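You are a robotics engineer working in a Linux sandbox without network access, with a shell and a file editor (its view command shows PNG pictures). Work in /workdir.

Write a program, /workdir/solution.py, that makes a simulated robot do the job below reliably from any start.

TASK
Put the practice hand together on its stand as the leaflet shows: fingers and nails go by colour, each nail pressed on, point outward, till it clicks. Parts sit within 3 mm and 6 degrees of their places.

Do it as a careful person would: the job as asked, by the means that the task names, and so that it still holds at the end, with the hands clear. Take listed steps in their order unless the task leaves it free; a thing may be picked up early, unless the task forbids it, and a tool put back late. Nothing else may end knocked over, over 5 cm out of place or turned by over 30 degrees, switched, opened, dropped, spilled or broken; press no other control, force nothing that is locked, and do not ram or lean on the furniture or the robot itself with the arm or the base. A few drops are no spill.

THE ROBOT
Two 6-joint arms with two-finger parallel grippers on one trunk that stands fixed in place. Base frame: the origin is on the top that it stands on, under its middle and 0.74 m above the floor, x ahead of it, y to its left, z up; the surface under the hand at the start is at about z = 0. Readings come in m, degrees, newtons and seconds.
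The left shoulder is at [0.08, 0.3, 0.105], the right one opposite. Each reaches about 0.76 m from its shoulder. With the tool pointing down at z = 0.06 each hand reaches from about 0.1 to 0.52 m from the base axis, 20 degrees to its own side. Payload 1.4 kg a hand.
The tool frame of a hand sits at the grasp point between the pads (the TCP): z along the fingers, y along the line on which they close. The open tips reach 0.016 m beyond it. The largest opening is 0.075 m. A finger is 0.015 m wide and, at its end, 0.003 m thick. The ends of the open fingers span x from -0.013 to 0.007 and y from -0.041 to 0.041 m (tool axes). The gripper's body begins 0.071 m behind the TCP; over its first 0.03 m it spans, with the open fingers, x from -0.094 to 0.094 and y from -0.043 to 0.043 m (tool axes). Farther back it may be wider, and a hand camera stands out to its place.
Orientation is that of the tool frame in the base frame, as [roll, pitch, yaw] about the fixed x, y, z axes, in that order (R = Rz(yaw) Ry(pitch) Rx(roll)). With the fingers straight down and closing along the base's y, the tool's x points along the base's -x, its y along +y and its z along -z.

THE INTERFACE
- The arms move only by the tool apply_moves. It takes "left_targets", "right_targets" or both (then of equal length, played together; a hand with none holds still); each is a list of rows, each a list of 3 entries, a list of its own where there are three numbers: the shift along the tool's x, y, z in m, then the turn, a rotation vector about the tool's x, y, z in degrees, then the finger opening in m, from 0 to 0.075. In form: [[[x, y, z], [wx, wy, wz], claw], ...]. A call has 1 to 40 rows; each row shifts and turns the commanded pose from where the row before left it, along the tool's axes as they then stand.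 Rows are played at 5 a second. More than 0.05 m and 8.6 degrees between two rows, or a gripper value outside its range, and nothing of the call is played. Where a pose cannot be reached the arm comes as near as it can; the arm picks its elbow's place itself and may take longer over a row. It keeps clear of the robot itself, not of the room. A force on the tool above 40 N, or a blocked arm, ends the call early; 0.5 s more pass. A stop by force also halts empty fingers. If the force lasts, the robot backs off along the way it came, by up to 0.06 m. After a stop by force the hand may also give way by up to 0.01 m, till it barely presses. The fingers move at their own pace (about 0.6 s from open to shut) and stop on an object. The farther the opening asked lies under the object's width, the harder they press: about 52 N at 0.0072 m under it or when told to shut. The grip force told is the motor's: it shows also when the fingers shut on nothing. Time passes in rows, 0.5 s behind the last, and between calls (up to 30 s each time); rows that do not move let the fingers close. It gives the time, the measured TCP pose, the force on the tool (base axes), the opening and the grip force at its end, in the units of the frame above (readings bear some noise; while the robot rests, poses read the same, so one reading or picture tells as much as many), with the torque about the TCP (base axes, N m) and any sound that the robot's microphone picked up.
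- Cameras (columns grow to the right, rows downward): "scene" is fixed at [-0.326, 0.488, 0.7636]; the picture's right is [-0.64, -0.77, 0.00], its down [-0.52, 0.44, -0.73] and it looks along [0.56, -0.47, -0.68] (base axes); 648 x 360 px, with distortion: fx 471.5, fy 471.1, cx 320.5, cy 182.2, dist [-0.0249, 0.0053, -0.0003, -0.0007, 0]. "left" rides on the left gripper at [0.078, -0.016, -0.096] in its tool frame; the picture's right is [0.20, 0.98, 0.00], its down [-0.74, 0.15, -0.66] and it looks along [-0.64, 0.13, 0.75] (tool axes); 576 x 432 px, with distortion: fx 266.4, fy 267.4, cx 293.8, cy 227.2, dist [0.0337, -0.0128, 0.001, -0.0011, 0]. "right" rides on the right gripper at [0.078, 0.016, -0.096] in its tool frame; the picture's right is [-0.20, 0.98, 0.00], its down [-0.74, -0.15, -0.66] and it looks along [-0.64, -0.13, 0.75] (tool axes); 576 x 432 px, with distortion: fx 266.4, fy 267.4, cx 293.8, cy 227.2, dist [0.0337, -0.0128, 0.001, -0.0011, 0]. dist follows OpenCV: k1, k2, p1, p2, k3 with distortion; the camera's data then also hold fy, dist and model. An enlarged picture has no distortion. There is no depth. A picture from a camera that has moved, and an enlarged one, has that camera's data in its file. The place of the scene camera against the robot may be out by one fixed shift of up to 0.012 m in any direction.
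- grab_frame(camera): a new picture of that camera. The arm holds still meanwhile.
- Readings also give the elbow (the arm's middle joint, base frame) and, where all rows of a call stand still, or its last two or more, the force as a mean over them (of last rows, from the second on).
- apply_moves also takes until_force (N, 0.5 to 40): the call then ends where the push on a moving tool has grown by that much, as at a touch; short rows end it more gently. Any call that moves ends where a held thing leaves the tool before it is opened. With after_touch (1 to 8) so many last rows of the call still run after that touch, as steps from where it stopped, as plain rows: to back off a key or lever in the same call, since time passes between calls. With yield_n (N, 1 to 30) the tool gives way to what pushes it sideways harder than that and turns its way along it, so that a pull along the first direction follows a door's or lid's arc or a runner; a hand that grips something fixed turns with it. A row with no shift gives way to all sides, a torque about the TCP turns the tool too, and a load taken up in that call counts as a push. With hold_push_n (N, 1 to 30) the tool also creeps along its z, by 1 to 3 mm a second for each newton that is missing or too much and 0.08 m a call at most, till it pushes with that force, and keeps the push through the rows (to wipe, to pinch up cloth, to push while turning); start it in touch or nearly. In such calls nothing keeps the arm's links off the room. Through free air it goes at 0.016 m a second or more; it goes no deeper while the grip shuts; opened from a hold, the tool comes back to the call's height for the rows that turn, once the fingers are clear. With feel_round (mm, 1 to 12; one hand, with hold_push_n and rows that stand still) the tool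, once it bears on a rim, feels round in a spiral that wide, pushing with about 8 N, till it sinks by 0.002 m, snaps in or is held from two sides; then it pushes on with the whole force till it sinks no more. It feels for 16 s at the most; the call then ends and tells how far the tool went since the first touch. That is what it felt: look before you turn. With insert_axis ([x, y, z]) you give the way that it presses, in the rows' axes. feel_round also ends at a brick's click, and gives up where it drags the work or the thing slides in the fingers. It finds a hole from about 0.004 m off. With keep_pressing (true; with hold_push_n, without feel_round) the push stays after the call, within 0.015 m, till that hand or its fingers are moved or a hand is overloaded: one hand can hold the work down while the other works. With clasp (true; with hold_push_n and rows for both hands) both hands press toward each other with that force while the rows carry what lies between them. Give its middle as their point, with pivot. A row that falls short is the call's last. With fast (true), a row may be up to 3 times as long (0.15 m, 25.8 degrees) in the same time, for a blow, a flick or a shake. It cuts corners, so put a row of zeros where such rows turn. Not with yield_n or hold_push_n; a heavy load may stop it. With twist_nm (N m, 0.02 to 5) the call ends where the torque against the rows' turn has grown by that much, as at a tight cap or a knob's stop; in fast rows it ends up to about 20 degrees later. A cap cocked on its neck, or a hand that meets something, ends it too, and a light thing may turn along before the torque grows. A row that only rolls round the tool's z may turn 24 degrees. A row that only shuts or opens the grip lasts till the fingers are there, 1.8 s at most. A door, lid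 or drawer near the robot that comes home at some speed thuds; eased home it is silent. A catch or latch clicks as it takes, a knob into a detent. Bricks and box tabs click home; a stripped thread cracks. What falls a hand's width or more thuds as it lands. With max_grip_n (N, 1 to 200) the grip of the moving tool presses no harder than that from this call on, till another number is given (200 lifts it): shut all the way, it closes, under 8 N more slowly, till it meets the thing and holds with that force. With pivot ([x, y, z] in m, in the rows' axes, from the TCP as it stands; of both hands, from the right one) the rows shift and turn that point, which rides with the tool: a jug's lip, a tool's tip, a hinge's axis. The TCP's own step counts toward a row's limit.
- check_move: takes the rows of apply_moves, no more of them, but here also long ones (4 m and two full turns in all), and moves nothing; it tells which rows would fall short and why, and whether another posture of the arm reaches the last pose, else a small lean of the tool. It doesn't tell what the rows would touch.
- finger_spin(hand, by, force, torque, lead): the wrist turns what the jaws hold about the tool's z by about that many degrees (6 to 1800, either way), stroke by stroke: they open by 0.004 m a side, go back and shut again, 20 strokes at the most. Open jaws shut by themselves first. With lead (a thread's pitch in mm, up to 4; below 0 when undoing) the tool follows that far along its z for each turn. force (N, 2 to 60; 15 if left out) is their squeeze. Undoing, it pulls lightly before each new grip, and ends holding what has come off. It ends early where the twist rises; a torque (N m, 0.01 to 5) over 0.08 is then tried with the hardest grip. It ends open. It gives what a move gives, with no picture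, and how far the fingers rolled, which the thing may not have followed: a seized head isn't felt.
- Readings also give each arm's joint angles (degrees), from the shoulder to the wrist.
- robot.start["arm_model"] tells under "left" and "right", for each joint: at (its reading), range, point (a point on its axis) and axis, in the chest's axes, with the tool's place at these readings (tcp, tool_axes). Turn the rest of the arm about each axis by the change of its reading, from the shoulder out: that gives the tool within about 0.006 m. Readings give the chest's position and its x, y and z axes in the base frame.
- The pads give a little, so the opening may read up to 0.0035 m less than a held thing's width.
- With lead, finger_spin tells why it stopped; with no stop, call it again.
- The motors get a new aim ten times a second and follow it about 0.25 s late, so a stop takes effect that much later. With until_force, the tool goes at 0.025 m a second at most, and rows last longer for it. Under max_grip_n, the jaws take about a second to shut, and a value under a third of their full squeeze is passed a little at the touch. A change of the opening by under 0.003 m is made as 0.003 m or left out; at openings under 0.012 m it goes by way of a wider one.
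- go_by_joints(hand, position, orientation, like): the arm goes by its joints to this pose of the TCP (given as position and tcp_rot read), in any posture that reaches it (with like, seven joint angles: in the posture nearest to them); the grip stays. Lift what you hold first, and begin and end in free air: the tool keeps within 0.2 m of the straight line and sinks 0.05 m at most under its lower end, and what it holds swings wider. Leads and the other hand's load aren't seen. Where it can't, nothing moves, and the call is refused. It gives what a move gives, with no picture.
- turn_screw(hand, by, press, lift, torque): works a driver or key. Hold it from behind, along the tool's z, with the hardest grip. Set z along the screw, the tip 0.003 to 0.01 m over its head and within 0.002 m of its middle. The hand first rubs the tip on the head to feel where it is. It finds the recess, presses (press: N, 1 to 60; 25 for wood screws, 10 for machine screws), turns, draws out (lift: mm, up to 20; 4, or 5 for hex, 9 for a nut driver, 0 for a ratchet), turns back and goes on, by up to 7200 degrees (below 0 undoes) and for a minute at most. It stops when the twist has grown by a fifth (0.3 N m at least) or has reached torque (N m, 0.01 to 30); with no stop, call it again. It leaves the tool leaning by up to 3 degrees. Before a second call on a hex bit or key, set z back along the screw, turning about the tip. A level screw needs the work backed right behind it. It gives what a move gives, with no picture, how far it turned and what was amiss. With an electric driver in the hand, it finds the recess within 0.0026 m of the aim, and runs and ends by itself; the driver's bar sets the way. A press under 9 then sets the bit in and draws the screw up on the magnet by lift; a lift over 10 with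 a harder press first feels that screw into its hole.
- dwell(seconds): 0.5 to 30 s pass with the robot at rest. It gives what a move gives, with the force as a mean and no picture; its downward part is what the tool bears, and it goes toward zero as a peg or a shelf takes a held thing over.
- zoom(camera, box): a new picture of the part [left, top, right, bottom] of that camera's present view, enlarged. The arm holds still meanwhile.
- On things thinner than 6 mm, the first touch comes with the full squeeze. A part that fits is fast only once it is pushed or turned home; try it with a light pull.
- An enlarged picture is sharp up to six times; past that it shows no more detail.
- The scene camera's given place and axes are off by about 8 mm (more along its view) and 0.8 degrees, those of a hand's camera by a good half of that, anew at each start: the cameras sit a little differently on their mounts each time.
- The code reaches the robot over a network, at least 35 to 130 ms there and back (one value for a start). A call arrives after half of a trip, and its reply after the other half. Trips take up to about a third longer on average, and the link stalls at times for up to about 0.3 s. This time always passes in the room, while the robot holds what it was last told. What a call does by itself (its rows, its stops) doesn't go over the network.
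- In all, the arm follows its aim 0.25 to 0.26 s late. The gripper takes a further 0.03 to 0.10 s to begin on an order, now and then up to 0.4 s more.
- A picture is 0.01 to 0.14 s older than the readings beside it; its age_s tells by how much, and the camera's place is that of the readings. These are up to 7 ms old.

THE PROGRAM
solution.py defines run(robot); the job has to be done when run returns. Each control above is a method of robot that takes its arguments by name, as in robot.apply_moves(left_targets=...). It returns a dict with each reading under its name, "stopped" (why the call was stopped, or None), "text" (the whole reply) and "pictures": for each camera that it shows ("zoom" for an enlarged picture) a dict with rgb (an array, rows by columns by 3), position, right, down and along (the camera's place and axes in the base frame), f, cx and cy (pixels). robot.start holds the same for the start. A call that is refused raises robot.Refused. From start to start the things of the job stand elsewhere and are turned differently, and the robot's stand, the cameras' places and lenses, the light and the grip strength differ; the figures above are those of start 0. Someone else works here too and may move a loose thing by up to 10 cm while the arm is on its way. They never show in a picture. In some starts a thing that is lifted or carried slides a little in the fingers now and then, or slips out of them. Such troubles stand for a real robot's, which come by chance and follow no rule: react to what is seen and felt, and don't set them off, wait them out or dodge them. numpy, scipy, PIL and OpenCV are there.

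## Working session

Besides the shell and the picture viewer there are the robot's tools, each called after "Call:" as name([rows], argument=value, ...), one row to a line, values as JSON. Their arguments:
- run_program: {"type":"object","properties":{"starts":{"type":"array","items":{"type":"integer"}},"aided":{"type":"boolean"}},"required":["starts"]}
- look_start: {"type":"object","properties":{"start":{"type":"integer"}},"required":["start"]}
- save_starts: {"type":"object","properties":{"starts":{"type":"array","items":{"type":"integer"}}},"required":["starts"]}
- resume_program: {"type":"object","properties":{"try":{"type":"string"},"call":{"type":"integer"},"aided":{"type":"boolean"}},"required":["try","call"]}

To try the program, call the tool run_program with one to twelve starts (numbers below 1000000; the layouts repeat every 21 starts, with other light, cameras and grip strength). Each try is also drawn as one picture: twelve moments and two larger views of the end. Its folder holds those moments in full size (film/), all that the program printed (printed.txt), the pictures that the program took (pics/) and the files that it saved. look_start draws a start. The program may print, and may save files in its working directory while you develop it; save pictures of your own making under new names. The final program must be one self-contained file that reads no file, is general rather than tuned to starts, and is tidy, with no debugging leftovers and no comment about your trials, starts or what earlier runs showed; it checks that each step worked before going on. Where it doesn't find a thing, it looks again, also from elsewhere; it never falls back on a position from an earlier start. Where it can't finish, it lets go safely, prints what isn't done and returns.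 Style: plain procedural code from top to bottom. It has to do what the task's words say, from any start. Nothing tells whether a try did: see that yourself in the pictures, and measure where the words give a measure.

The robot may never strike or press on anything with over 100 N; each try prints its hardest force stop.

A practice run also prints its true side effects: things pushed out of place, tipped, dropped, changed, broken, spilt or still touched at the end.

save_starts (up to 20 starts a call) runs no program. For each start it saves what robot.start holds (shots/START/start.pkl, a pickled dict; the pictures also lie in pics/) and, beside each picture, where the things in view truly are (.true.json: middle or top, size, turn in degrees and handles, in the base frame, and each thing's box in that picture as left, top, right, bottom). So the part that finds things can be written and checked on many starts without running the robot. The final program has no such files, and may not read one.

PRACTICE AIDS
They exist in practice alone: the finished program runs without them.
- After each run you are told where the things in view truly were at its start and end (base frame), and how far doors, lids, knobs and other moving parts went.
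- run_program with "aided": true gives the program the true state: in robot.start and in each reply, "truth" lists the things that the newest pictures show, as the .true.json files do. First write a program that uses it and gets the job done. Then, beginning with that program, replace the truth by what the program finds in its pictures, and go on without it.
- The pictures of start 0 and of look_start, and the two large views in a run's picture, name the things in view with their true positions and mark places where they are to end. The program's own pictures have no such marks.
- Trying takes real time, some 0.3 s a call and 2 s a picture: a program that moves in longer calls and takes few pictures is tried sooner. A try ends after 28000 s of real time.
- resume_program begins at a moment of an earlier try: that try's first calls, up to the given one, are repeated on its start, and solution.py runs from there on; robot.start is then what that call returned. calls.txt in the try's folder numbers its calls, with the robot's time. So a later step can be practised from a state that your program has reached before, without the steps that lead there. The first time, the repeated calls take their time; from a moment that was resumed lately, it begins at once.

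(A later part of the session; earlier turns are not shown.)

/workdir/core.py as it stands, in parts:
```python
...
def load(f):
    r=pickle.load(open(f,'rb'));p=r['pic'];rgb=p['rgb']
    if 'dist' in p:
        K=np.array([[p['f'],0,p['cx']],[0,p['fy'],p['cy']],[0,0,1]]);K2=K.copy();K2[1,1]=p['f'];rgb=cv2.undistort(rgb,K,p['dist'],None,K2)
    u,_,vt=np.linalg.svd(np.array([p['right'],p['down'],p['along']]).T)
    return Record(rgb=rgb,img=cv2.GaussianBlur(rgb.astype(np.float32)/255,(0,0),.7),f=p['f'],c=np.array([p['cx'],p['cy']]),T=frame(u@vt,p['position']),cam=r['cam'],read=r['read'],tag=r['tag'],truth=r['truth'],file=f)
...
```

```bash
cd /workdir && cat src/60_moving.py src/70_room.py src/90_job.py
```

```text
# ---------------------------------------------------------------- moving
# The joints are springs with dry friction: each comes to rest a lag short of its aim. The lags
# are learnt as the arm moves, and a push is made by leading the aims beyond the joints.

def read_pose(reply, side):
    turn = Rotation.from_euler("xyz", reply[side + "_tcp_rot"], degrees=True)
    return frame(turn.as_matrix(), reply[side + "_position"])


def rows_for(arm, aims):
    """Rows that lead from the present aim through joint aims, split where they would be too long."""
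    corners = np.vstack([arm.aim, aims])
    tools = links(arm.base, corners)[-1]
    steps = step_between(tools[:-1], tools[1:])
    counts = np.maximum(length(steps[:, :3]) / 0.042, length(steps[:, 3:]) / (7.5 * DEG)).astype(int) + 1
    between = [np.linspace(start, end, count + 1)[1:] for start, end, count in zip(corners, aims, counts)]
    tools = links(arm.base, np.vstack([arm.aim] + between))[-1]
    steps = step_between(np.eye(4), inverse(tools[:-1]) @ tools[1:])
    return [[step[:3].tolist(), (step[3:] / DEG).tolist(), float(arm.grip)] for step in steps]


def listen(job, reply):
    job.clicks += sum(sound in str(reply.get("heard", "")) for sound in ("snap", "click"))
    return reply


def send(job, arm, aims, **options):
    """Play joint aims in one call. False if it was stopped."""
    reply = listen(job, job.robot.apply_moves(**{arm.side + "_targets": rows_for(arm, aims)}, **options))
    reached = joints_for(arm.base, read_pose(reply, arm.side))
    on_the_way = [] if reply["stopped"] else [q for q in aims[:-1] if abs(q[0] - reached[0]) > DEG]
    note_joints(job, arm, np.array(on_the_way + [reached]))
    arm.aim = reached if reply["stopped"] else aims[-1]
    arm.opening = max(reply[arm.side + "_opening"], 0.0)
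    arm.force = np.array(reply[arm.side + "_wrist_force"])
    return not reply["stopped"]


def follow(job, arm, path, free=True, **options):
    """Move through read joint angles, a row for each. False if the move was stopped."""
    aims, ways, before = [], np.zeros(6), arm.q
    for q in path:
        moving = np.abs(q - before) > 0.02 * DEG
        ways, before = np.where(moving, np.sign(q - before), ways), np.where(moving, q, before)
        aims.append(q + arm.lags.mean(0) + ways * (arm.lags[1] - arm.lags[0]) / 2)
    if not all(send(job, arm, aims[k:k + 30], **options) for k in range(0, len(aims), 30)):
        return False
    if free:
        for lags, way in zip(arm.lags, (-1, 1)):
            lags += (ways == way) * np.clip(0.4 * (arm.aim - arm.q - lags), -0.1 * DEG, 0.1 * DEG)
    return True


def glide(job, arm, tool, pace=0.015, **options):
    """Move the tool along a straight line, pace metres a row. False if it can't or was stopped."""
    start = tool_pose(arm)
    step = step_between(start, tool)
    count = int(max(1, np.ceil(length(step[:3]) / pace), np.ceil(length(step[3:]) / (5 * DEG))))
    path = readings_for(arm, nudged(start, np.linspace(0, 1, count + 1)[1:, None] * step))
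    return joint_room(path).min() > -JOINT_RESERVE and follow(job, arm, path, **options)


def sweep(arm, start, end):
    """Joint angles on the way from start to end, eased at both ends and close enough together to be rows."""
    tools = links(arm.base, np.linspace(start, end, 21))[-1]
    steps = step_between(tools[:-1], tools[1:])
    count = int(20 * max(length(steps[:, :3]).max() / 0.03, length(steps[:, 3:]).max() / (6 * DEG))) + 1
    shares = np.r_[0.4, np.arange(1, count), count - 0.4, count] / count
    return start + shares[:, None] * (end - start)


def point_slopes(arm, point):
    """How a point that rides with the tool moves with each joint (3 x 6)."""
    tools = links(arm.base, arm.q + np.vstack([np.zeros(6), 1e-6 * np.eye(6)]))[-1]
    places = carry(tools, carry(inverse(tool_pose(arm)), [point]))[:, 0]
    return (places[1:] - places[0]).T / 1e-6


def home_in(job, arm, spot, target, tolerance, drop=0.0):
    """Bring a spot of the tool to where the shoulder alone would lower it by drop onto a target.

    Only the wrist and the shoulder move, since they take the finest steps.
    """
    joints = [1, 3, 4]
    for _ in range(10):
        point = carry(tool_pose(arm), [spot])[0]
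        slopes = point_slopes(arm, point)
        turns = np.linalg.solve(slopes[:, joints], target - point + drop * slopes[:, 1] / slopes[Z, 1])
        shifts = np.abs(turns) * length(slopes.T[joints]) / tolerance / (2.5, 1, 1)
        if shifts.max() < 1:
            return True
        q = arm.q.copy()
        q[joints] += np.clip(turns, -2 * DEG, 2 * DEG) * (shifts > 0.7)
        if not follow(job, arm, [q]):
            break
    return False


def sink(job, arm, depth, free=False):
    """Lower the tool by the shoulder alone, which leaves the wrist as it was set."""
    q = arm.q.copy()
    q[1] -= depth / point_slopes(arm, tip_of(arm))[Z, 1]
    return follow(job, arm, np.linspace(arm.q, q, 5)[1:], free)


def push(job, arm, tools, spot, force):
    """Lead the tool through poses while a spot of it pushes down with a force in N."""
    lead = point_slopes(arm, carry(tool_pose(arm), [spot])[0])[Z] * -force / STIFFNESS
    path = readings_for(arm, np.array(tools))
    return np.isfinite(path).all() and send(job, arm, path + arm.lags.mean(0) + lead)


def press(job, arm, spot, forces, until_click=False):
    """Push straight down with growing forces, then ease off. Gives how far the tool sank at each."""
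    start, clicks, depths = tool_pose(arm), job.clicks, [0.0]
    for force in forces:
        going = push(job, arm, [raised(start, -depths[-1])] * 2, spot, force)
        depths.append(carry(start, [spot])[0, Z] - carry(tool_pose(arm), [spot])[0, Z])
        if not going or depths[-1] > 0.025 or until_click and job.clicks > clicks:
            break
    for share in (0.4, 0):
        push(job, arm, [tool_pose(arm)] * 2, spot, share * force)
    return np.array(depths[1:])


def tip_of(arm):
    return carry(tool_pose(arm), [TIP])[0]


def set_opening(job, arm, opening, force=200):
    """Open or shut the jaws where they are, and wait for them."""
    arm.grip = opening
    send(job, arm, np.tile(arm.q + arm.lags.mean(0), (2 if force > 50 else 7, 1)), max_grip_n=force)


# ---------------------------------------------------------------- room to move

MAP_CORNER = np.array([-0.3, -0.9])
MAP_SIZE = np.array([1.3, 1.7])
FINE, COARSE = 2 * MM, 10 * MM
TRAVEL_GAP = 0.018


def cells_of(points, cell):
    """The map cells under points, as a pair of index arrays."""
    index = ((points[..., :2] - MAP_CORNER) / cell).astype(np.int32)
    return tuple(np.clip(index[..., axis], 0, round(MAP_SIZE[axis] / cell) - 1) for axis in (X, Y))


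def map_points(cell):
    """The middles of all map cells, on the table."""
    xs, ys = (MAP_CORNER[axis] + (np.arange(round(MAP_SIZE[axis] / cell)) + 0.5) * cell for axis in (X, Y))
    return np.stack(np.broadcast_arrays(xs[:, None], ys, 0.0), -1)


def disc(radius):
    """Squared distances from the middle, in cells, and which of them lie within a radius."""
    steps = np.arange(-int(radius), int(radius) + 1)
    squares = steps[:, None] ** 2 + steps ** 2
    return squares, (squares <= radius ** 2).astype(np.uint8)


def height_map(job, ignored):
    """How high the known things stand over each fine cell."""
    points = map_points(FINE)
    heights = np.zeros(points.shape[:2], np.float32)
    for body in job.bodies:
        if body.shape is None or body.pose is None or body.hand or any(body is other for other in ignored):
            continue
        for faces, corners in zip(body.shape.solids, body.shape.parts):
            rows, columns = cells_of(carry(body.pose, corners), FINE)
            patch = np.s_[rows.min():rows.max() + 1, columns.min():columns.max() + 1]
            planes = faces @ inverse(body.pose)
            levels = -(points[patch] @ planes[:, :3].T + planes[:, 3]) / (planes[:, Z] + 1e-9)
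            top, bottom = levels[..., planes[:, Z] > -1e-9].min(-1), levels[..., planes[:, Z] <= -1e-9].max(-1)
            heights[patch] = np.maximum(heights[patch], np.where(top >= bottom, top, 0))
    return heights


def survey_room(job, ignored=()):
    """Height maps that the jaws, the gripper's body and the middles of the links have to stay above."""
    heights = height_map(job, ignored)
    step = round(COARSE / FINE)
    coarse = heights.reshape(len(heights) // step, step, -1, step).max((1, 3))
    tall = cv2.dilate(coarse * (coarse > 0.05), disc(1.5)[1])
    squares, reach = disc(LINK_RADIUS / COARSE)
    bulge = np.sqrt(np.maximum(LINK_RADIUS ** 2 - squares * COARSE ** 2, 0))
    return Record(heights=heights, jaws=cv2.dilate(heights, disc(1)[1]),
                  body=np.maximum(cv2.dilate(coarse, disc(1)[1]), tall) + 4 * MM,
                  links=grey_dilation(coarse, footprint=reach, structure=bulge))


def link_points(arm, q):
    """Middles of balls that cover an arm from above its shoulder to its gripper's body."""
    shoulder, elbow, wrist, neck, tool = links(arm.base, q)
    chain = [carry(shoulder, [(0, 0, z) for z in (0.09, 0.15, 0.21, UPPER_ARM)]),
             carry(elbow, [(x, 0, FOREARM[1]) for x in (0.03, 0.085, 0.14, 0.195, FOREARM[0])]),
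             carry(neck, [(-0.03, 0, 0.03), (0, 0, 0), (0.04, 0, 0)])]
    return np.concatenate(chain, -2), tool


def arm_balls(arm, q):
    """Middles of balls that cover a whole arm but for its jaws' ends."""
    chain, tool = link_points(arm, q)
    return np.concatenate([chain, carry(tool, [(-0.06, 0, -0.08), (0.07, 0, -0.095), (-0.02, 0, -0.045)])], -2)


def clearance(job, room, arm, q, opening, cargo=None, wide=False):
    """How far an arm at true joint angles (n x 6) stays above things and from the other arm, in m.

    Cargo is points in the tool frame. With wide, the jaws keep as far away as the gripper's body.
    """
    gaps = np.full(len(q), -1.0)
    other = next(each for each in job.arms if each is not arm)
    index = np.flatnonzero(np.isfinite(q).all(-1))
    chain, tool = link_points(arm, q[index])
    jaws = jaw_points(opening) if cargo is None else np.vstack([jaw_points(opening), cargo])
    tests = [(chain, room.links, COARSE), (carry(tool, GRIPPER_POINTS), room.body, COARSE),
             (carry(tool, jaws), *((room.body, COARSE) if wide else (room.jaws, FINE)))]
    gaps[index] = np.min([(points[..., Z] - heights[cells_of(points, cell)]).min(-1, initial=1)
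                          for points, heights, cell in tests], 0)
    if other.load is None:
        apart = length(arm_balls(arm, q[index])[:, :, None] - arm_balls(other, other.q)).min((1, 2))
        gaps[index] = np.minimum(gaps[index], apart - 2 * LINK_RADIUS)
    return gaps


def cargo_of(arm):
    return None if arm.load is None else carry(arm.load.pose, arm.load.shape.points)


def plan_travel(job, arm, goal):
    """Read joint angles to sweep through, so as to reach a goal without touching anything; or None."""
    room = survey_room(job)
    opening, cargo = max(arm.opening, arm.grip), cargo_of(arm)

    def gaps(q):
        return clearance(job, room, arm, q + joint_errors(arm, q), opening, cargo, wide=True)

    end_gaps = gaps(np.array([arm.q, goal]))

    def open_way(start, end, start_gap, end_gap):
        shares = np.linspace(0, 1, int(np.abs(end - start).max() / (1.5 * DEG)) + 3)[:, None]
        q = start + shares * (end - start)
        tips = links(arm.base, q)[-1][:, :3, 3]
        needed = np.minimum(start_gap + 0.15 * length(tips - tips[0]), end_gap + 0.15 * length(tips - tips[-1]))
        return (gaps(q) > np.minimum(needed - 2 * MM, TRAVEL_GAP)).all()

    if open_way(arm.q, goal, *end_gaps):
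        return [goal]
    random = np.random.default_rng(0)
    count = 600
    stops = arm.q + random.choice([0, 0.25, 0.5, 0.75, 1], (count, 1)) * (goal - arm.q)
    drawn_in = random.uniform(0, 1, (count, 1)) ** 2 * (0, 1, 1, 1, 0, 0)
    stops += drawn_in * (LOOKOUT - stops) + random.normal(0, 12 * DEG, (count, 6)) * random.uniform(0, 1.5, (count, 1))
    stops = stops[(joint_room(stops) > 0) & (gaps(stops) > 1.5 * TRAVEL_GAP)]
    weights = np.array([1, 1.5, 1, 0.6, 0.5, 0.3])
    before, after = length((stops - arm.q) * weights), length((stops - goal) * weights)
    first, last = [], []
    for k in np.argsort(before + after)[:250]:
        leaves, arrives = open_way(arm.q, stops[k], end_gaps[0], 1), open_way(stops[k], goal, 1, end_gaps[1])
        if leaves and arrives:
            return [stops[k], goal]
        pairs = [(k, j) for j in last[:6]] * leaves + [(j, k) for j in first[:6]] * arrives
        for one, two in pairs:
            if open_way(stops[one], stops[two], 1, 1):
                return [stops[one], stops[two], goal]
        first += [k] * leaves
        last += [k] * arrives
    return None


def travel(job, arm, goal):
    """Go to read joint angles through free air. False if there is no way or the move was stopped."""
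    stops = plan_travel(job, arm, goal)
    if stops is None:
        return False
    return follow(job, arm, np.vstack([sweep(arm, start, end) for start, end in zip([arm.q] + stops, stops)]))


def park(job, arm):
    """Draw an arm up and turn it a little outward, away from the other arm's work."""
    rest = LOOKOUT + (np.sign(arm.base[Y]) * 15 * DEG, 0, 0, 0, 0, 0)
    return np.abs(arm.q - rest).max() < 3 * DEG or travel(job, arm, rest)

# ---------------------------------------------------------------- the job

def new_camera(job, name):
    picture = job.robot.start["pictures"][name]
    camera = new_body(job, name, "camera")
    camera.focal, camera.centre = picture["f"], np.array([picture["cx"], picture["cy"]])
    camera.size = np.array(picture["rgb"].shape[1::-1], float)
    camera.nominal = picture_pose(picture)
    return camera


def new_arm(job, side, base):
    start = job.robot.start
    read = read_pose(start, side)
    opening = float(np.clip(start[side + "_opening"], 0, WIDE_OPEN))
    q = joints_for(np.array(base), read)
    arm = Record(side=side, base=np.array(base), q=q, aim=q, lags=np.outer((-1, 1), FRICTION_BAND), play=0.0,
                 errors=np.r_[USUAL_BIAS, np.zeros(6), BASE_PLAY], opening=opening, grip=opening, load=None,
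                 slots=claim_slots(job, np.r_[BIAS_SPREAD, SLACK_SPREAD, 0.06 * DEG]), force=np.zeros(3))
    arm.jaws = new_body(job, side + " jaws", "jaws")
    assume(job, arm.jaws, np.eye(4), np.zeros(6), arm)
    arm.camera = new_camera(job, side)
    arm.camera.nominal = inverse(read) @ arm.camera.nominal
    assume(job, arm.camera, arm.camera.nominal, spread(5, 5, 5, 0.4, 0.4, 0.4), arm)
    return arm


def new_job(robot):
    job = Record(robot=robot, covariance=np.zeros((0, 0)), bodies=[], clicks=0)
    job.arms = [new_arm(job, "left", (0.06, 0.3, 0.105)), new_arm(job, "right", (0.06, -0.3, 0.105))]
    job.scene = new_camera(job, "scene")
    assume(job, job.scene, job.scene.nominal, spread(10, 10, 10, 0.7, 0.7, 0.7))
    job.trunk = new_body(job, "trunk", "trunk", trunk_shape())
    job.trunk.pose = np.eye(4)
    job.leaflet = new_body(job, "leaflet", "leaflet", leaflet_shape())
    job.stand = new_body(job, "stand", "stand", stand_shape())
    job.holder = new_body(job, "tip holder", "holder", holder_shape())
    job.palm = new_body(job, "palm", "palm", palm_shape())
    job.fingers = [new_body(job, colour + " finger", "finger", finger_shape(colour), colour) for colour in COLOURS]
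    job.nails = [new_body(job, colour + " nail", "nail", nail_shape(colour), colour) for colour in COLOURS]
    return job
```

```bash
cd /workdir && cat hx.py ex.py t1.py build.py ls2.py sv1.py; cat solution.py
```

```text
"dev harness: the program's source plus logging"
import glob,os,sys,time,pickle
SRC=os.environ.get('SRC','/workdir/src')
exec(compile(''.join(open(f).read() for f in sorted(glob.glob(SRC+'/*.py'))),'/workdir/v/all.py','exec'),globals())
np.set_printoptions(precision=2,suppress=True,linewidth=200)
H=Record(calls=0,n=0,truth={},t=0,log=None,save=True,views=[])
def say(*a):
    if H.log is None:H.log=open('log.txt','w')
    print('[%.0f]'%H.t,*a,file=H.log,flush=True)
def mmdeg(v):return np.r_[v[:3]/MM,v[3:]/DEG]
class Spy:
    def __init__(s,r):s.r=r;s.start=r.start;s.Refused=r.Refused;s.note(r.start)
    def note(s,r):
        for o in r.get('truth') or []:H.truth[o['name']]=o
        H.t=r.get('t',H.t);return r
    def __getattr__(s,k):
        def f(**kw):
            H.calls+=1;r=s.note(getattr(s.r,k)(**kw))
            if r.get('stopped'):say('STOPPED',r['stopped'])
            for l in r['text'].split('\n'):
                if not l.startswith(('left','right','t:','chest')) and k not in('zoom','grab_frame') and l.strip() and l!=r.get('stopped'):say('TEXT',l[:200])
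            return r
        return f
def overlay(job,view,body,pose,col=(0,255,255),im=None):
    if im is None:im=np.ascontiguousarray((255*view.image[:,:,::-1]**.75).astype(np.uint8))
    line=outline(job,view,body,pose)
    for u in project(view,carry(pose,line.points)):cv2.circle(im,tuple(int(round(x*8)) for x in u),9,col,-1,cv2.LINE_AA,3)
    return im
_fit=fit_outline
def fit_outline(job,view,body,expected,prior,start=None):
    f=_fit(job,view,body,expected,prior,start);H.n+=1
    if f:say('fit',H.n,view.camera.name,body.name,'match %.2f n %d surprise %.1f'%(f.match,f.count,f.surprise),mmdeg(step_between(view.pose@expected,view.pose@f.pose)))
    else:say('fit',H.n,view.camera.name,body.name,None)
    if H.save:
        im=overlay(job,view,body,expected,(255,0,0))
        if f:overlay(job,view,body,f.pose,im=im)
        cv2.imwrite('f%03d.jpg'%H.n,im)
        if f and H.save==2:pickle.dump(dict(image=(view.image*255+.5).astype(np.uint8),focal=view.focal,centre=view.centre,size=view.size,pose=view.pose,name=body.name,rel=f.pose,match=f.match,held=body.hand is not None),open('f%03d.pkl'%H.n,'wb'))
    return f
def snap(job,camera,points=None,margin=.02):
    v=take_view(job,camera) if points is None else view_of(job,camera,np.array(points),margin);H.n+=1
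    cv2.imwrite('f%03d.jpg'%H.n,(255*v.image[:,:,::-1]**.75).astype(np.uint8));say('snap',H.n);return v
def tname(b):return {'stand':'hand stand','holder':'tip holder','palm':'practice palm','leaflet':'leaflet'}.get(b.kind) or b.colour+(' almond nail' if b.kind=='nail' else ' ball thumb' if b.colour=='red' else ' ball finger')
def tpose(b):
    o=H.truth[tname(b)];T=shift(*o['centre'])@spin(Z,o['yaw']*DEG)
    if b.kind=='nail':return T@(spin(X,-o['tilt']*DEG) if o['tilt']<35 else spin(Y,o['tilt']*DEG))
    T=T@shift(z=-o['size'][2]/2)
    if b.kind=='palm':return T@shift(.0072,.0029)
    if b.kind=='finger':return T@shift(0,-o['size'][1]/2+.0064)
    return T
def tdiff(b):return mmdeg(step_between(tpose(b),place_of(b)))
DOWN=spin(Y,np.pi)
def jump(job,arm,T):
    q=readings_for(arm,T);assert joint_room(q)>-.05,q/DEG
    return follow(job,arm,sweep(arm,arm.q,q))
def _pack(v,job):
    if isinstance(v,Record):
        for i,a in enumerate(job.arms):
            if v is a:return ('@arm',i)
        for i,b in enumerate(job.bodies):
            if v is b:return ('@body',i)
        return ('@rec',{k:_pack(x,job) for k,x in vars(v).items() if not callable(x)})
    if isinstance(v,list):return [_pack(x,job) for x in v]
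    if isinstance(v,dict):return {k:_pack(x,job) for k,x in v.items() if k not in('pictures','arm_model')}
    return v
def _unpack(v,job):
    if isinstance(v,tuple) and len(v)==2 and isinstance(v[0],str) and v[0][:1]=='@':
        return job.arms[v[1]] if v[0]=='@arm' else job.bodies[v[1]] if v[0]=='@body' else Record(**_unpack(v[1],job))
    if isinstance(v,list):return [_unpack(x,job) for x in v]
    if isinstance(v,dict):return {k:_unpack(x,job) for k,x in v.items()}
    return v
def checkpoint(job):
    d=lambda r,skip:{k:_pack(v,job) for k,v in vars(r).items() if k not in skip}
    pickle.dump(dict(job=d(job,('robot','bodies','arms')),arms=[d(a,()) for a in job.arms],bodies=[d(b,('shape',)) for b in job.bodies],truth=H.truth,n=H.n),open('ck%d.pkl'%H.calls,'wb'));say('CHECKPOINT',H.calls)
def restore(robot,path):
    s=pickle.load(open('/workdir/runs/'+path,'rb'))
    job=new_job(Record(start=pickle.load(open('/workdir/shots/0/start.pkl','rb'))));job.robot=robot and Spy(robot)
    for r,d in zip([job]+job.arms+job.bodies,[s['job']]+s['arms']+s['bodies']):vars(r).update(_unpack(d,job))
    H.truth=s['truth'];H.n=s['n'];H.calls=int(path.split('ck')[-1][:-4]);return job
from hx import *
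HOME=np.array([0,-25,105,80,0,0])*DEG
def vantage(arm,p,yaw,tilt,dist,up):
    R=spin(Z,yaw*DEG)@spin(Y,-tilt*DEG)@DOWN;C=R@arm.camera.pose
    return shift(*(np.array(p)-carry(C,[[0,-dist*np.sin(up*DEG),dist*np.cos(up*DEG)]])[0]))@R
def begin(robot):
    job=new_job(Spy(robot))
    for a in job.arms:
        follow(job,a,sweep(a,a.q,HOME));calibrate_camera(job,a)
    snap(job,job.scene)
    for b in [job.stand,job.holder,job.palm]+job.fingers+job.nails:
        if tname(b) in H.truth:assume(job,b,tpose(b),spread(3,3,.3,.3,.3,2) if b.kind!='nail' else spread(3,3,1,3,3,3))
    return job
def tour(job,a,b,vs):
    for yaw,tilt,dist in vs:
        p=corners_of(b).mean(0);az=np.arctan2(*(p-a.base)[1::-1])/DEG;T=vantage(a,p,az+yaw,tilt,dist,22)
        if joint_room(readings_for(a,T))<0 or T[2,3]<.06 or T[0,3]>.47:continue
        jump(job,a,T);look_at(job,a.camera,b)
def grasp(y,z,flip,tilt=0):return shift(0,y*MM,z*MM)@spin(Z,np.pi/2 if flip else -np.pi/2)@DOWN@spin(Y,tilt*DEG)@shift(z=-JAW_REACH)
def state(a,b=None):
    r=a.reply;s='F %s open %.1f grip %.0f'%(r[a.side+'_wrist_force'],a.opening/MM,r[a.side+'_finger_force'])
    return s
def choose(job,b,goal,Gs,arms=None):
    best=None
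    for a in arms or job.arms:
        for G in Gs:
            room=min(joint_room(readings_for(a,raised(T@G,h))) for T in (place_of(b),goal) for h in (0,.05))
            if room>0 and (best is None or room>best[0]):best=(room,a,G)
    return best and best[1:]
def pick(job,a,b,G,width,force,held):
    for o in job.arms:
        if o is not a and abs(o.q-HOME).max()>.1:follow(job,o,sweep(o,o.q,HOME))
    a.grip=width
    jump(job,a,raised(place_of(b)@G,.06));look_at(job,a.camera,b)
    glide(job,a,raised(place_of(b)@G,.022));look_at(job,a.camera,b)
    glide(job,a,place_of(b)@G,.006);settle(job,a,place_of(b)@G,.7*MM,3)
    say('at grasp',b.name,mmdeg(step_between(place_of(b)@G,tool_pose(a))),state(a))
    set_opening(job,a,0,force);say('closed',state(a))
    attach(job,b,a,held);p=b.pose.copy();p[1,3]=0;b.pose=p
    glide(job,a,raised(tool_pose(a),.04));look_at(job,a.camera,b);say('held',state(a),mmdeg(step_between(inverse(G),b.pose)))
def put(job,a,b,parent,seat,hover,depth,width,off=(0,0)):
    aim=lambda h:raised(place_of(parent)@shift(off[0]*MM,off[1]*MM)@seat@inverse(b.pose),h)
    err=lambda:mmdeg(step_between(np.eye(4),inverse(place_of(parent)@seat)@place_of(b)))
    jump(job,a,aim(.055));look_at(job,a.camera,parent,least_match=.5)
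    glide(job,a,aim(hover+.006));loosen(job,b,spread(.5,.1,.5,.3,1,.3));look_at(job,a.camera,b);look_at(job,a.camera,parent)
    glide(job,a,aim(hover));settle(job,a,aim(hover),.3*MM);look_at(job,a.camera,parent);say('hover',b.name,err());settle(job,a,aim(hover),.3*MM);say('hover',err(),state(a))
    h=hover
    while h>depth:
        h=max(depth,h-.002);ok=glide(job,a,aim(h),.002);say(' down',err(),state(a))
        if not ok or a.reply[a.side+'_wrist_force'][2]>6:break
    look_at(job,a.camera,b)
    set_opening(job,a,width);detach(job,a,spread(1,1,2,2,2,2));glide(job,a,raised(tool_pose(a),.05))
    look_at(job,a.camera,b);say('put',b.name,mmdeg(step_between(np.eye(4),inverse(place_of(parent)@seat)@place_of(b))),H.truth[tname(b)])
KP=np.array([80,80,80,10,10,10.])
def jac(a,q):
    T=links(a.base,q+np.vstack([np.zeros(6),1e-6*np.eye(6)]))[-1];return step_between(T[0],T[1:]).T/1e-6
def push(job,a,q0,point,F,rows=3):
    F=np.array(F,float);lead=jac(a,q0).T@np.r_[F,np.cross(point-tool_pose(a)[:3,3],F)]/KP
    return send(job,a,np.array([q0]*rows),np.array([lead]*rows))
def tr(b):
    o=H.truth[tname(b)];return 'T %s yaw %d tilt %d'%(np.array(o['centre'])*1000,o['yaw'],o['tilt'])
def nudge(job,a,dq,rows=1):
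    lead=np.where(np.abs(dq)>1e-6,np.sign(dq)*FRICTION_BAND,0)
    return send(job,a,np.array([a.q+dq*(k+1)/rows for k in range(rows)]),np.array([lead]*rows))
def point_jac(a,p):
    J=jac(a,a.q);return J[:3]+np.cross(J[3:].T,p-tool_pose(a)[:3,3]).T
from ex import *
import json
class FR:pass
for s in range(21):
    r=FR();r.start=pickle.load(open(f'shots/{s}/start.pkl','rb'))
    job=new_job(r);H.truth={}
    for c in ('scene','left','right'):
        for o in json.load(open(f'shots/{s}/pics/000_{c}.true.json'))['things']: H.truth[o['name']]=o
    P=tpose(job.palm);G=tpose(job.stand)@seat_on_stand()
    out=[]
    for a in job.arms:
        for nm,T in (('pick',P),('goal',G)):
            ok=[(k,t) for k in (0,1) for t in (-40,-30,-20,-10,0,10,20,30,40) if min(joint_room(readings_for(a,raised(T@grasp(-54 if k else -43,3,k,t),h))) for h in (0,.04))>0]
            out.append('%s %s %s'%(a.side,nm,' '.join('%d:%d'%x for x in ok)))
    print(s,' | '.join(out))
import glob,sys
s=''.join(open(f).read() for f in sorted(glob.glob('/workdir/src/*.py'))).rstrip()+'\n'
open('/workdir/v/all.py','w').write(s)
if len(sys.argv)>1:open(sys.argv[1],'w').write(s)
import json,pickle,numpy as np,cv2
for s in range(24):
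    t=json.load(open(f'shots/{s}/pics/000_scene.true.json'))
    d=pickle.load(open(f'shots/{s}/start.pkl','rb'))
    T={}
    for c in ('scene','left','right'):
        for o in json.load(open(f'shots/{s}/pics/000_{c}.true.json'))['things']: T[o['name']]=o
    def f(n):
        o=T.get(n)
        return 'none' if o is None else '%.2f,%.2f,%4d'%(o['centre'][0],o['centre'][1],o['yaw'])
    print(s,'stand',f('hand stand'),'palm',f('practice palm'),'leaf',f('leaflet'),'hold',f('tip holder'),'glass',f('tall glass'), d['left_position'],d['right_position'])
    print('     F',[ '%.2f,%.2f,%d,t%d'%(o['centre'][0],o['centre'][1],o['yaw'],o['tilt']) for n,o in T.items() if 'ball' in n])
    print('     N',[ '%.2f,%.2f,%.3f,%d,t%d'%(*o['centre'],o['yaw'],o['tilt']) for n,o in T.items() if 'nail' in n], [n for n in T if not any(k in n for k in('ball','nail','stand','palm','leaf','holder','glass','brush'))], set(tuple(o['size']) for n,o in T.items() if 'nail' in n or 'palm' in n))
from core import *
from mont import mont
HUE={'red':358,'yellow':46,'green':143,'blue':219,'purple':277}
def table_gain(imgs):
    px=np.concatenate([i[::3,::3].reshape(-1,3) for i in imgs]);px=px[(px.max(1)<.93)&(px[:,1]>.25)]
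    c=np.log(px[:,[0,2]]/px[:,1:2]+1e-3);c=c[(c.sum(1)<-.17)&(c[:,0]<.03)&(c>-.5).all(1)]
    m=np.median(c,0)
    return np.exp(np.array([-.14-m[0],0,-.16-m[1]])).astype(np.float32),m
def classify(img):
    H,S,V=cv2.split(cv2.cvtColor(img,cv2.COLOR_RGB2HSV));out={}
    for c,h in HUE.items():
        dh=np.abs((H-h+180)%360-180)
        w,s={'red':(13,.5),'yellow':(11,.48),'green':(25,.38),'blue':(18,.45),'purple':(22,.35)}[c]
        out[c]=(dh<w)&(S>s)&(V>.14)
    out['skin']=(np.abs(H-21)<11)&(S>.22)&(S<.68)&(V>.2)&~out['red']&~out['yellow']
    out['table']=(np.abs(H-112)<50)&(S>.06)&(S<.33)&(V>.15)
    return out
if __name__=='__main__':
    ims=[]
    for run in sorted(glob.glob('runs/011_start*')):
        V=views(run[5:],'survey,tile,scene0')
        for cam in ('scene','left','right'):
            g=[v for v in V if v.cam==cam];gain,m=table_gain([v.img for v in g]);print(run,cam,m)
            if cam=='scene':v=g[5]
            else:v=g[len(g)//2]
            if cam==('left' if '13' not in run else 'right'):continue
            M=classify(v.img*gain);o=(v.img*gain*120).astype(np.uint8)
            for c,col in dict(red=(255,0,0),yellow=(255,255,0),green=(0,255,0),blue=(0,80,255),purple=(255,0,255),skin=(255,190,160),table=(40,90,90)).items():o[M[c]]=col
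            ims.append(o[:,:,::-1])
    mont(ims,'v/a.png',4,400)
import sys; sys.path.insert(0,'/workdir')
from ex import *
def run(robot):
    job=restore(robot,'023_start19/ck256.pkl');L,R=job.arms;H.save=2
    a=L;f=job.fingers[0];n=job.nails[0];seat=seat_on_finger(f.colour)
    T=lambda h:frame((place_of(f)@grasp(0,0,0))[:3,:3],carry(place_of(n),[[0,-.0035,.0064+JAW_REACH+h*MM]])[0])
    glide(job,a,T(4),.004);settle(job,a,T(4),.6*MM);say('above',mmdeg(step_between(T(0),tool_pose(a))))
    nudge(job,a,np.array([0,.007/.3,0,0,0,0]),4);say('down',mmdeg(step_between(T(0),tool_pose(a))),state(a),tr(n))
    q0=a.q.copy();p=carry(tool_pose(a),[[0,0,JAW_REACH]])[0]
    for F in (4,8,12,16,20,24,28,32,36,15,0):
        push(job,a,a.q if F<5 else q0,p,[0,0,-F]);say(F,mmdeg(step_between(T(0),tool_pose(a))),state(a),tr(n),tr(f))
        say([l for l in a.reply['text'].split('\n') if not l.startswith(('left_','right_','chest','t:'))],[k for k in a.reply if not k.startswith(('left_','right_','chest'))])
        if F<5:q0=a.q.copy()
    glide(job,a,raised(tool_pose(a),.03));say(H.truth[tname(n)])
```

View /workdir/start0/pics/000_scene.png

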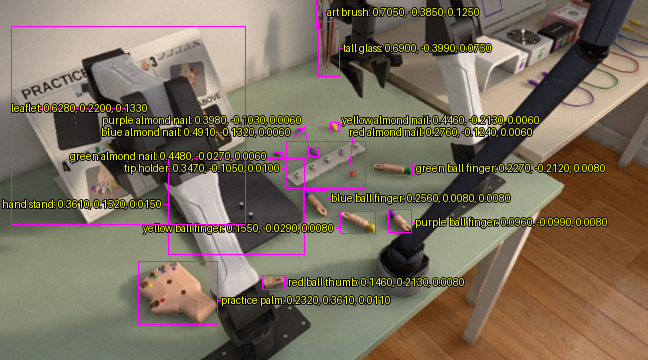

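```bash
cd /workdir && python3 ls2.py | head -150; ls shots/0 shots/0/pics; python3 -c "
import json;d=json.load(open('shots/0/pics/000_scene.true.json'));print(json.dumps(d)[:2500])"
```

```text
0 stand 0.36,0.15, -92 palm 0.23,0.36, -76 leaf 0.63,0.22, -86 hold 0.35,-0.10,  90 glass 0.69,-0.40, -90 [0.3982, 0.2959, 0.1162] [0.3974, -0.2956, 0.1205]
     F ['0.15,0.21,160,t0', '0.15,-0.03,-75,t0', '0.23,-0.21,-52,t0', '0.26,0.01,85,t0', '0.10,-0.10,86,t0']
     N ['0.28,-0.12,0.006,-138,t24', '0.45,-0.21,0.006,86,t24', '0.45,-0.03,0.006,-69,t24', '0.49,-0.13,0.006,-138,t24', '0.40,-0.10,0.006,114,t24'] [] {(0.016, 0.028, 0.012), (0.103, 0.151, 0.021)}
1 stand 0.51,-0.07,   9 palm 0.71,0.08,  -6 leaf 0.58,-0.34, 175 hold 0.24,-0.05,   0 glass none [0.3936, 0.2964, 0.1157] [0.3882, -0.221, 0.1205]
     F ['0.04,0.12,-101,t0', '0.30,0.12,8,t0', '0.09,-0.01,-22,t0', '0.35,0.15,15,t0', '0.23,0.09,3,t0']
     N ['0.34,0.01,0.006,-155,t24', '0.18,0.03,0.006,51,t24', '0.38,0.07,0.006,52,t170', '0.28,-0.24,0.006,4,t24', '0.20,-0.15,0.006,79,t24'] [] {(0.016, 0.028, 0.012), (0.103, 0.151, 0.021)}
2 stand 0.49,-0.02,  -3 palm 0.74,-0.13,  49 leaf 0.45,-0.35,-178 hold 0.25,-0.07,  -4 glass none [0.3975, 0.2958, 0.1159] [0.3877, -0.2203, 0.121]
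     F ['0.19,0.06,-98,t0', '0.30,0.07,108,t0', '0.14,0.16,3,t0', '0.41,0.20,62,t0', '0.21,0.20,159,t0']
     N ['0.29,0.00,0.006,-93,t24', '0.12,0.13,0.009,-98,t41', '0.35,-0.07,0.020,-4,t0', '0.29,-0.08,0.011,-167,t42', '0.24,-0.01,0.006,-154,t24'] [] {(0.016, 0.028, 0.012), (0.103, 0.151, 0.021)}
3 stand 0.34,-0.09,  91 palm 0.13,0.13,  -6 leaf 0.61,0.00, -89 hold 0.35,-0.35,  90 glass none [0.3974, 0.2956, 0.1141] [0.3974, -0.2962, 0.1206]
     F ['0.33,-0.53,134,t0', '0.26,-0.27,26,t0', '0.16,-0.53,-19,t0', '0.17,-0.26,102,t0', '0.24,-0.43,14,t0']
     N ['0.47,-0.32,0.006,30,t24', '0.46,-0.37,0.006,-22,t24', '0.49,-0.26,0.006,7,t24', '0.29,-0.45,0.006,51,t24'] [] {(0.016, 0.028, 0.012), (0.103, 0.151, 0.021)}
4 stand 0.51,0.01,   4 palm 0.75,0.10,-128 leaf 0.55,-0.26,-176 hold 0.24,-0.05,   0 glass -0.05,-0.39, 180 [0.3955, 0.2956, 0.1239] [0.3801, -0.4094, 0.129]
     F ['0.16,-0.10,89,t0', '0.28,0.05,-6,t0', '0.08,0.16,78,t0', '0.35,0.07,9,t0', '0.20,0.05,-91,t0']
     N ['0.28,-0.05,0.012,-36,t0', '0.09,0.08,0.006,5,t24', '0.33,-0.10,0.006,92,t24', '0.23,-0.14,0.006,173,t24', '0.14,0.03,0.006,14,t24'] [] {(0.016, 0.028, 0.012), (0.103, 0.151, 0.021)}
5 stand 0.29,0.15, -94 palm 0.33,0.40, -25 leaf 0.56,0.12, -84 hold 0.37,-0.11,  82 glass 0.64,-0.45, -90 [0.3964, 0.2956, 0.1152] [0.3975, -0.2959, 0.1205]
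     F ['0.13,-0.06,8,t0', '0.12,-0.00,89,t0', '0.24,-0.36,-67,t0', '0.23,-0.01,104,t0', '0.06,-0.11,59,t0']
     N ['0.31,-0.12,0.006,-9,t24', '0.44,-0.27,0.006,164,t24', '0.24,-0.11,0.006,-126,t24', '0.38,-0.09,0.011,108,t42', '0.16,-0.16,0.006,-148,t24'] [] {(0.016, 0.028, 0.012), (0.103, 0.151, 0.021)}
6 stand 0.50,-0.06,   1 palm 0.74,-0.00,  46 leaf 0.46,-0.33,-173 hold 0.24,-0.05,   0 glass none [0.3938, 0.2957, 0.1163] [0.3882, -0.2212, 0.1214]
     F ['0.15,-0.21,40,t0', '0.38,0.17,20,t0', '0.16,0.08,-179,t0', '0.36,0.06,3,t0', '0.28,0.13,83,t0']
     N ['0.29,-0.04,0.020,0,t0', '0.09,0.00,0.006,163,t24', '0.32,-0.12,0.006,-169,t24', '0.24,-0.04,0.020,0,t0', '0.28,0.06,0.006,119,t24'] [] {(0.016, 0.028, 0.012), (0.103, 0.151, 0.021)}
7 stand 0.48,-0.05,  -1 palm 0.72,-0.03,-162 leaf 0.59,-0.33, 172 hold 0.22,-0.07,  -7 glass none [0.395, 0.2959, 0.1183] [0.3881, -0.2197, 0.1316]
     F ['0.04,0.08,95,t0', '0.29,0.07,0,t0', '0.14,0.18,-53,t0', '0.37,0.14,115,t0', '0.21,0.06,169,t0']
     N ['0.29,0.14,0.006,-117,t170', '0.16,0.01,0.006,57,t24', '0.34,0.04,0.006,-22,t24', '0.24,-0.01,0.006,26,t24', '0.17,-0.04,0.005,-72,t42'] [] {(0.016, 0.028, 0.012), (0.103, 0.151, 0.021)}
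8 stand 0.35,0.15,  83 palm 0.22,0.45, 153 leaf 0.63,0.27, -85 hold 0.35,-0.10,  90 glass 0.69,-0.40, -90 [0.3962, 0.2954, 0.1152] [0.3969, -0.2958, 0.1208]
     F ['0.23,-0.12,44,t0', '0.25,-0.05,-72,t0', '0.14,-0.24,21,t0', '0.08,-0.02,10,t0', '0.17,-0.04,-173,t0']
     N ['0.38,-0.06,0.006,-88,t24', '0.45,-0.12,0.006,-83,t24', '0.34,-0.01,0.020,90,t0', '0.32,-0.16,0.006,-103,t0', '0.52,-0.09,0.006,-152,t24'] [] {(0.016, 0.028, 0.012), (0.103, 0.151, 0.021)}
9 stand 0.38,0.20,  40 palm 0.53,0.36, -67 leaf 0.62,-0.00,-133 hold 0.21,-0.00,  45 glass 0.24,-0.45,-135 [0.3967, 0.2959, 0.1273] [0.3055, -0.2962, 0.1256]
     F ['0.08,-0.12,-158,t0', '0.16,0.12,44,t0', '-0.03,0.12,-40,t0', '0.19,0.17,42,t0', '0.14,0.04,50,t0']
     N ['0.22,0.06,0.006,-174,t24', '0.31,-0.04,0.006,12,t24', '0.35,-0.08,0.006,20,t24'] [] {(0.016, 0.028, 0.012), (0.103, 0.151, 0.021)}
10 stand 0.37,0.13, -84 palm 0.34,0.38, -68 leaf 0.65,0.17, -90 hold 0.35,-0.15,  90 glass 0.69,-0.45, -90 [0.3975, 0.2958, 0.1154] [0.3977, -0.2959, 0.1202]
     F ['0.36,-0.35,87,t0', '0.22,-0.11,92,t0', '0.03,-0.12,86,t0', '0.20,-0.04,73,t0', '0.26,-0.20,-53,t0']
     N ['0.27,-0.06,0.006,-5,t24', '0.20,-0.32,0.006,170,t24', '0.44,-0.09,0.006,3,t24', '0.40,-0.11,0.006,-177,t24', '0.34,-0.20,0.020,90,t0'] [] {(0.016, 0.028, 0.012), (0.103, 0.151, 0.021)}
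11 stand 0.34,0.13,  96 palm 0.21,0.36, -43 leaf 0.66,0.13, -92 hold 0.34,-0.16,  85 glass 0.69,-0.45, -90 [0.3964, 0.2953, 0.1153] [0.3979, -0.296, 0.1204]
     F ['0.14,0.16,-165,t0', '0.21,-0.11,-85,t0', '0.21,-0.31,154,t0', '0.20,-0.05,-58,t0', '0.25,-0.16,103,t0']
     N ['0.43,-0.07,0.006,-52,t24', '0.35,-0.29,0.006,-170,t24', '0.28,-0.03,0.006,-124,t24', '0.29,-0.16,0.006,162,t170', '0.21,-0.21,0.006,-27,t24'] [] {(0.016, 0.028, 0.012), (0.103, 0.151, 0.021)}
12 stand 0.25,-0.06,-101 palm 0.30,0.17,-118 leaf 0.61,-0.06, -85 hold 0.37,-0.38, 101 glass none [0.3967, 0.2956, 0.1151] [0.3974, -0.2965, 0.1206]
     F ['0.14,-0.28,-2,t0', '0.23,-0.30,82,t0', '0.32,-0.57,66,t0', '0.05,-0.15,-4,t0', '0.26,-0.36,98,t0']
     N ['0.30,-0.31,0.006,31,t24', '0.23,-0.43,0.006,79,t24', '0.37,-0.23,0.006,144,t24', '0.40,-0.36,0.005,153,t42', '0.38,-0.42,0.020,101,t0'] [] {(0.016, 0.028, 0.012), (0.103, 0.151, 0.021)}
13 stand 0.36,-0.20, 133 palm 0.22,0.02,  67 leaf 0.48,0.04, -46 hold none glass none [0.3047, 0.2977, 0.128] [0.1878, -0.6283, 0.1189]
     F ['0.68,-0.54,129,t0', '0.40,-0.44,111,t0', '0.57,-0.58,-88,t0', '0.27,-0.40,113,t0', '0.46,-0.51,-136,t0']
     N ['0.47,-0.40,0.006,-51,t24', '0.62,-0.53,0.006,-162,t24', '0.54,-0.23,0.006,-8,t24', '0.49,-0.45,0.006,35,t24', '0.55,-0.43,0.006,168,t24'] ['cotton bud pot'] {(0.016, 0.028, 0.012), (0.103, 0.151, 0.021)}
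14 stand 0.49,-0.02,   0 palm 0.75,0.09,-125 leaf 0.54,-0.32,-170 hold 0.24,-0.05,   0 glass none [0.3951, 0.2959, 0.117] [0.3879, -0.2209, 0.1207]
     F ['0.30,0.19,-104,t0', '0.28,0.08,-11,t0', '0.10,0.06,-92,t0', '0.47,0.18,4,t0', '0.35,0.06,174,t0']
     N ['0.34,-0.12,0.006,39,t24', '0.23,-0.13,0.006,136,t24', '0.37,-0.04,0.006,23,t170', '0.23,0.05,0.006,-94,t24', '0.17,-0.14,0.006,-123,t24'] [] {(0.016, 0.028, 0.012), (0.103, 0.151, 0.021)}
15 stand 0.49,-0.04,   5 palm 0.75,0.04, 115 leaf 0.51,-0.33,-174 hold 0.24,-0.05,   0 glass none [0.3964, 0.2957, 0.1147] [0.3876, -0.2198, 0.1205]
     F ['0.23,-0.16,-89,t0', '0.32,0.17,21,t0', '0.20,0.17,75,t0', '0.38,0.16,-13,t0', '0.20,0.03,32,t0']
     N ['0.32,-0.15,0.006,138,t24', '0.26,0.08,0.006,-43,t24', '0.33,-0.01,0.006,-147,t24', '0.25,-0.11,0.006,-116,t24', '0.15,-0.18,0.006,-81,t24'] [] {(0.016, 0.028, 0.012), (0.103, 0.151, 0.021)}
16 stand 0.49,-0.02,   1 palm 0.75,-0.07, -65 leaf 0.52,-0.35,-174 hold 0.24,-0.05,   0 glass none [0.3978, 0.2959, 0.1163] [0.3862, -0.2216, 0.1223]
     F ['0.11,0.14,-121,t0', '0.37,0.19,17,t0', '0.11,0.04,5,t0', '0.34,0.08,-1,t0', '0.21,0.08,113,t0']
     N ['0.32,-0.14,0.006,-23,t24', '0.20,-0.09,0.006,28,t24', '0.42,0.15,0.006,11,t24', '0.25,-0.12,0.006,-18,t24', '0.22,0.15,0.006,-30,t24'] [] {(0.016, 0.028, 0.012), (0.103, 0.151, 0.021)}
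17 stand 0.40,-0.20, 134 palm 0.24,-0.00, -39 leaf 0.56,0.06, -44 hold none glass none [0.3057, 0.2961, 0.1245] [0.1879, -0.6278, 0.1185]
     F ['0.53,-0.51,168,t0', '0.31,-0.40,168,t0', '0.48,-0.63,143,t0', '0.36,-0.49,47,t0', '0.44,-0.46,156,t0']
     N ['0.53,-0.33,0.020,135,t0', '0.72,-0.34,0.006,110,t24', '0.48,-0.39,0.006,169,t24', '0.60,-0.22,0.006,-139,t24', '0.56,-0.45,0.006,-130,t24'] ['cotton bud pot'] {(0.016, 0.028, 0.012), (0.103, 0.151, 0.021)}
18 stand 0.32,-0.09,  89 palm 0.25,0.24, -69 leaf 0.59,-0.05, -85 hold 0.35,-0.35,  90 glass none [0.3969, 0.2957, 0.1151] [0.397, -0.2957, 0.1207]
     F ['0.07,-0.46,-111,t0', '0.26,-0.29,108,t0', '0.23,-0.58,163,t0', '0.15,-0.24,83,t0', '0.24,-0.36,-144,t0']
     N ['0.34,-0.31,0.020,90,t0', '0.28,-0.52,0.006,35,t24', '0.42,-0.26,0.006,153,t24', '0.47,-0.33,0.006,-179,t24', '0.43,-0.43,0.006,-117,t24'] [] {(0.016, 0.028, 0.012), (0.103, 0.151, 0.021)}
19 stand 0.29,0.17,  88 palm 0.30,0.40, 114 leaf 0.60,0.04, -77 hold 0.35,-0.15,  90 glass 0.69,-0.45, -90 [0.3958, 0.296, 0.1101] [0.3987, -0.2961, 0.1211]
     F ['0.14,-0.15,-74,t0', '0.30,-0.01,-71,t0', '0.26,-0.32,0,t0', '0.17,-0.01,72,t0', '0.24,-0.18,124,t0']
     N ['0.27,-0.10,0.006,94,t24', '0.36,-0.32,0.006,8,t24', '0.34,-0.06,0.020,90,t0', '0.42,-0.08,0.006,-7,t24', '0.24,-0.24,0.006,53,t24'] [] {(0.016, 0.028, 0.012), (0.103, 0.151, 0.021)}
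20 stand 0.32,-0.01,  90 palm 0.33,0.23,   9 leaf 0.60,-0.04, -91 hold 0.35,-0.27,  90 glass 0.69,-0.55, -90 [0.3967, 0.2957, 0.1174] [0.3953, -0.2963, 0.1231]
     F ['0.43,-0.23,6,t0', '0.13,-0.17,166,t0', '0.21,-0.42,-59,t0', '0.13,-0.04,177,t0', '0.22,-0.27,109,t0']
     N ['0.28,-0.18,0.006,110,t24', '0.21,-0.34,0.006,135,t24', '0.35,-0.14,0.006,-30,t170', '0.24,-0.19,0.006,-75,t24', '0.29,-0.25,0.006,22,t24'] [] {(0.016, 0.028, 0.012), (0.103, 0.151, 0.021)}
21 stand 0.36,0.15, -92 palm 0.23,0.36, -76 leaf 0.63,0.22, -86 hold 0.35,-0.10,  90 glass 0.69,-0.40, -90 [0.3984, 0.2961, 0.1167] [0.3975, -0.2956, 0.121]
     F ['0.15,0.21,160,t0', '0.15,-0.03,-75,t0', '0.23,-0.21,-52,t0', '0.26,0.01,85,t0', '0.10,-0.10,86,t0']
     N ['0.45,-0.21,0.006,86,t24', '0.49,-0.13,0.006,-138,t24', '0.40,-0.10,0.006,114,t24'] [] {(0.016, 0.028, 0.012), (0.103, 0.151, 0.021)}
22 stand 0.51,-0.07,   9 palm 0.71,0.08,  -6 leaf 0.58,-0.34, 175 hold 0.24,-0.05,   0 glass none [0.3936, 0.2965, 0.1156] [0.3883, -0.2206, 0.1208]
     F ['0.04,0.12,-101,t0', '0.30,0.12,8,t0', '0.09,-0.01,-22,t0', '0.35,0.15,15,t0', '0.23,0.09,3,t0']
     N ['0.34,0.01,0.006,-155,t24', '0.18,0.03,0.006,51,t24', '0.38,0.07,0.006,52,t170', '0.28,-0.24,0.006,4,t24', '0.20,-0.15,0.006,79,t24'] [] {(0.016, 0.028, 0.012), (0.103, 0.151, 0.021)}
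23 stand 0.49,-0.02,  -3 palm 0.74,-0.13,  49 leaf 0.45,-0.35,-178 hold 0.25,-0.07,  -4 glass none [0.3977, 0.2961, 0.1159] [0.3876, -0.2202, 0.1211]
     F ['0.19,0.06,-98,t0', '0.30,0.07,108,t0', '0.14,0.16,3,t0', '0.41,0.20,62,t0', '0.21,0.20,159,t0']
     N ['0.29,0.00,0.006,-93,t24', '0.35,-0.07,0.020,-4,t0', '0.29,-0.08,0.011,-167,t42', '0.24,-0.01,0.006,-154,t24'] [] {(0.016, 0.028, 0.012), (0.103, 0.151, 0.021)}
shots/0:
pics
start.pkl

shots/0/pics:
000_left.json
000_left.png
000_left.true.json
000_right.json
000_right.png
000_right.true.json
000_scene.json
000_scene.png
000_scene.true.json
{"time_s": 0.0, "things": [{"name": "hand stand", "centre": [0.361, 0.152, 0.015], "size": [0.215, 0.253, 0.029], "yaw": -92.0, "tilt": 0, "foot_top_z": [0.0, 0.029], "box": [168, 158, 304, 254]}, {"name": "practice palm", "centre": [0.232, 0.361, 0.011], "size": [0.103, 0.151, 0.021], "yaw": -76.0, "tilt": 0, "foot_top_z": [0.0, 0.021], "box": [138, 261, 217, 324]}, {"name": "red ball thumb", "centre": [0.146, 0.213, 0.008], "size": [0.019, 0.063, 0.016], "yaw": 160.0, "tilt": 0, "foot_top_z": [0.0, 0.016], "box": [262, 275, 284, 289]}, {"name": "yellow ball finger", "centre": [0.155, -0.029, 0.008], "size": [0.017, 0.083, 0.016], "yaw": -75.0, "tilt": 0, "foot_top_z": [0.0, 0.016], "box": [340, 211, 375, 233]}, {"name": "green ball finger", "centre": [0.227, -0.212, 0.008], "size": [0.018, 0.092, 0.016], "yaw": -52.0, "tilt": 0, "foot_top_z": [0.0, 0.016], "box": [373, 163, 412, 175]}, {"name": "blue ball finger", "centre": [0.256, 0.008, 0.008], "size": [0.017, 0.085, 0.016], "yaw": 85.0, "tilt": 0, "foot_top_z": [0.0, 0.016], "box": [303, 190, 327, 217]}, {"name": "purple ball finger", "centre": [0.096, -0.099, 0.008], "size": [0.016, 0.069, 0.016], "yaw": 86.0, "tilt": 0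, "foot_top_z": [0.0, 0.016], "box": [388, 209, 411, 232]}, {"name": "red almond nail", "centre": [0.276, -0.124, 0.006], "size": [0.016, 0.028, 0.012], "yaw": -138.0, "tilt": 24, "foot_top_z": [-0.006, 0.017], "box": [349, 171, 355, 177]}, {"name": "yellow almond nail", "centre": [0.446, -0.213, 0.006], "size": [0.016, 0.028, 0.012], "yaw": 86.0, "tilt": 24, "foot_top_z": [-0.006, 0.017], "box": [330, 122, 338, 131]}, {"name": "green almond nail", "centre": [0.448, -0.027, 0.006], "size": [0.016, 0.028, 0.012], "yaw": -69.0, "tilt": 24, "foot_top_z": [-0.006, 0.017], "box": [273, 152, 282, 157]}, {"name": "blue almond nail", "centre": [0.491, -0.132, 0.006], "size": [0.016, 0.028, 0.012], "yaw": -138.0, "tilt": 24, "foot_top_z": [-0.006, 0.017], "box": [297, 128, 302, 133]}, {"name": "purple almond nail", "centre": [0.398, -0.103, 0.006], "size": [0.016, 0.028, 0.012], "yaw": 114.0, "tilt": 24, "foot_top_z": [-0.006, 0.017], "box": [308, 147, 318, 156]}, {"name": "tip holder", "centre": [0.347, -0.105, 0.01], "size": [0.22, 0.044, 0.02], "yaw": 90.0, "tilt": 0, "foot_top_z": [0.0, 0.02], "box": [286, 141, 365, 188]}, {"name": "leaflet", "centre": [0.628, 0.22, 0.133], "size": [0.42, 0.193, 0.265], "yaw": -86.0, "tilt": 0, "foot_top_z": [0.0, 0.265], "box": [11, 26, 245, 224]}, {"name"
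```

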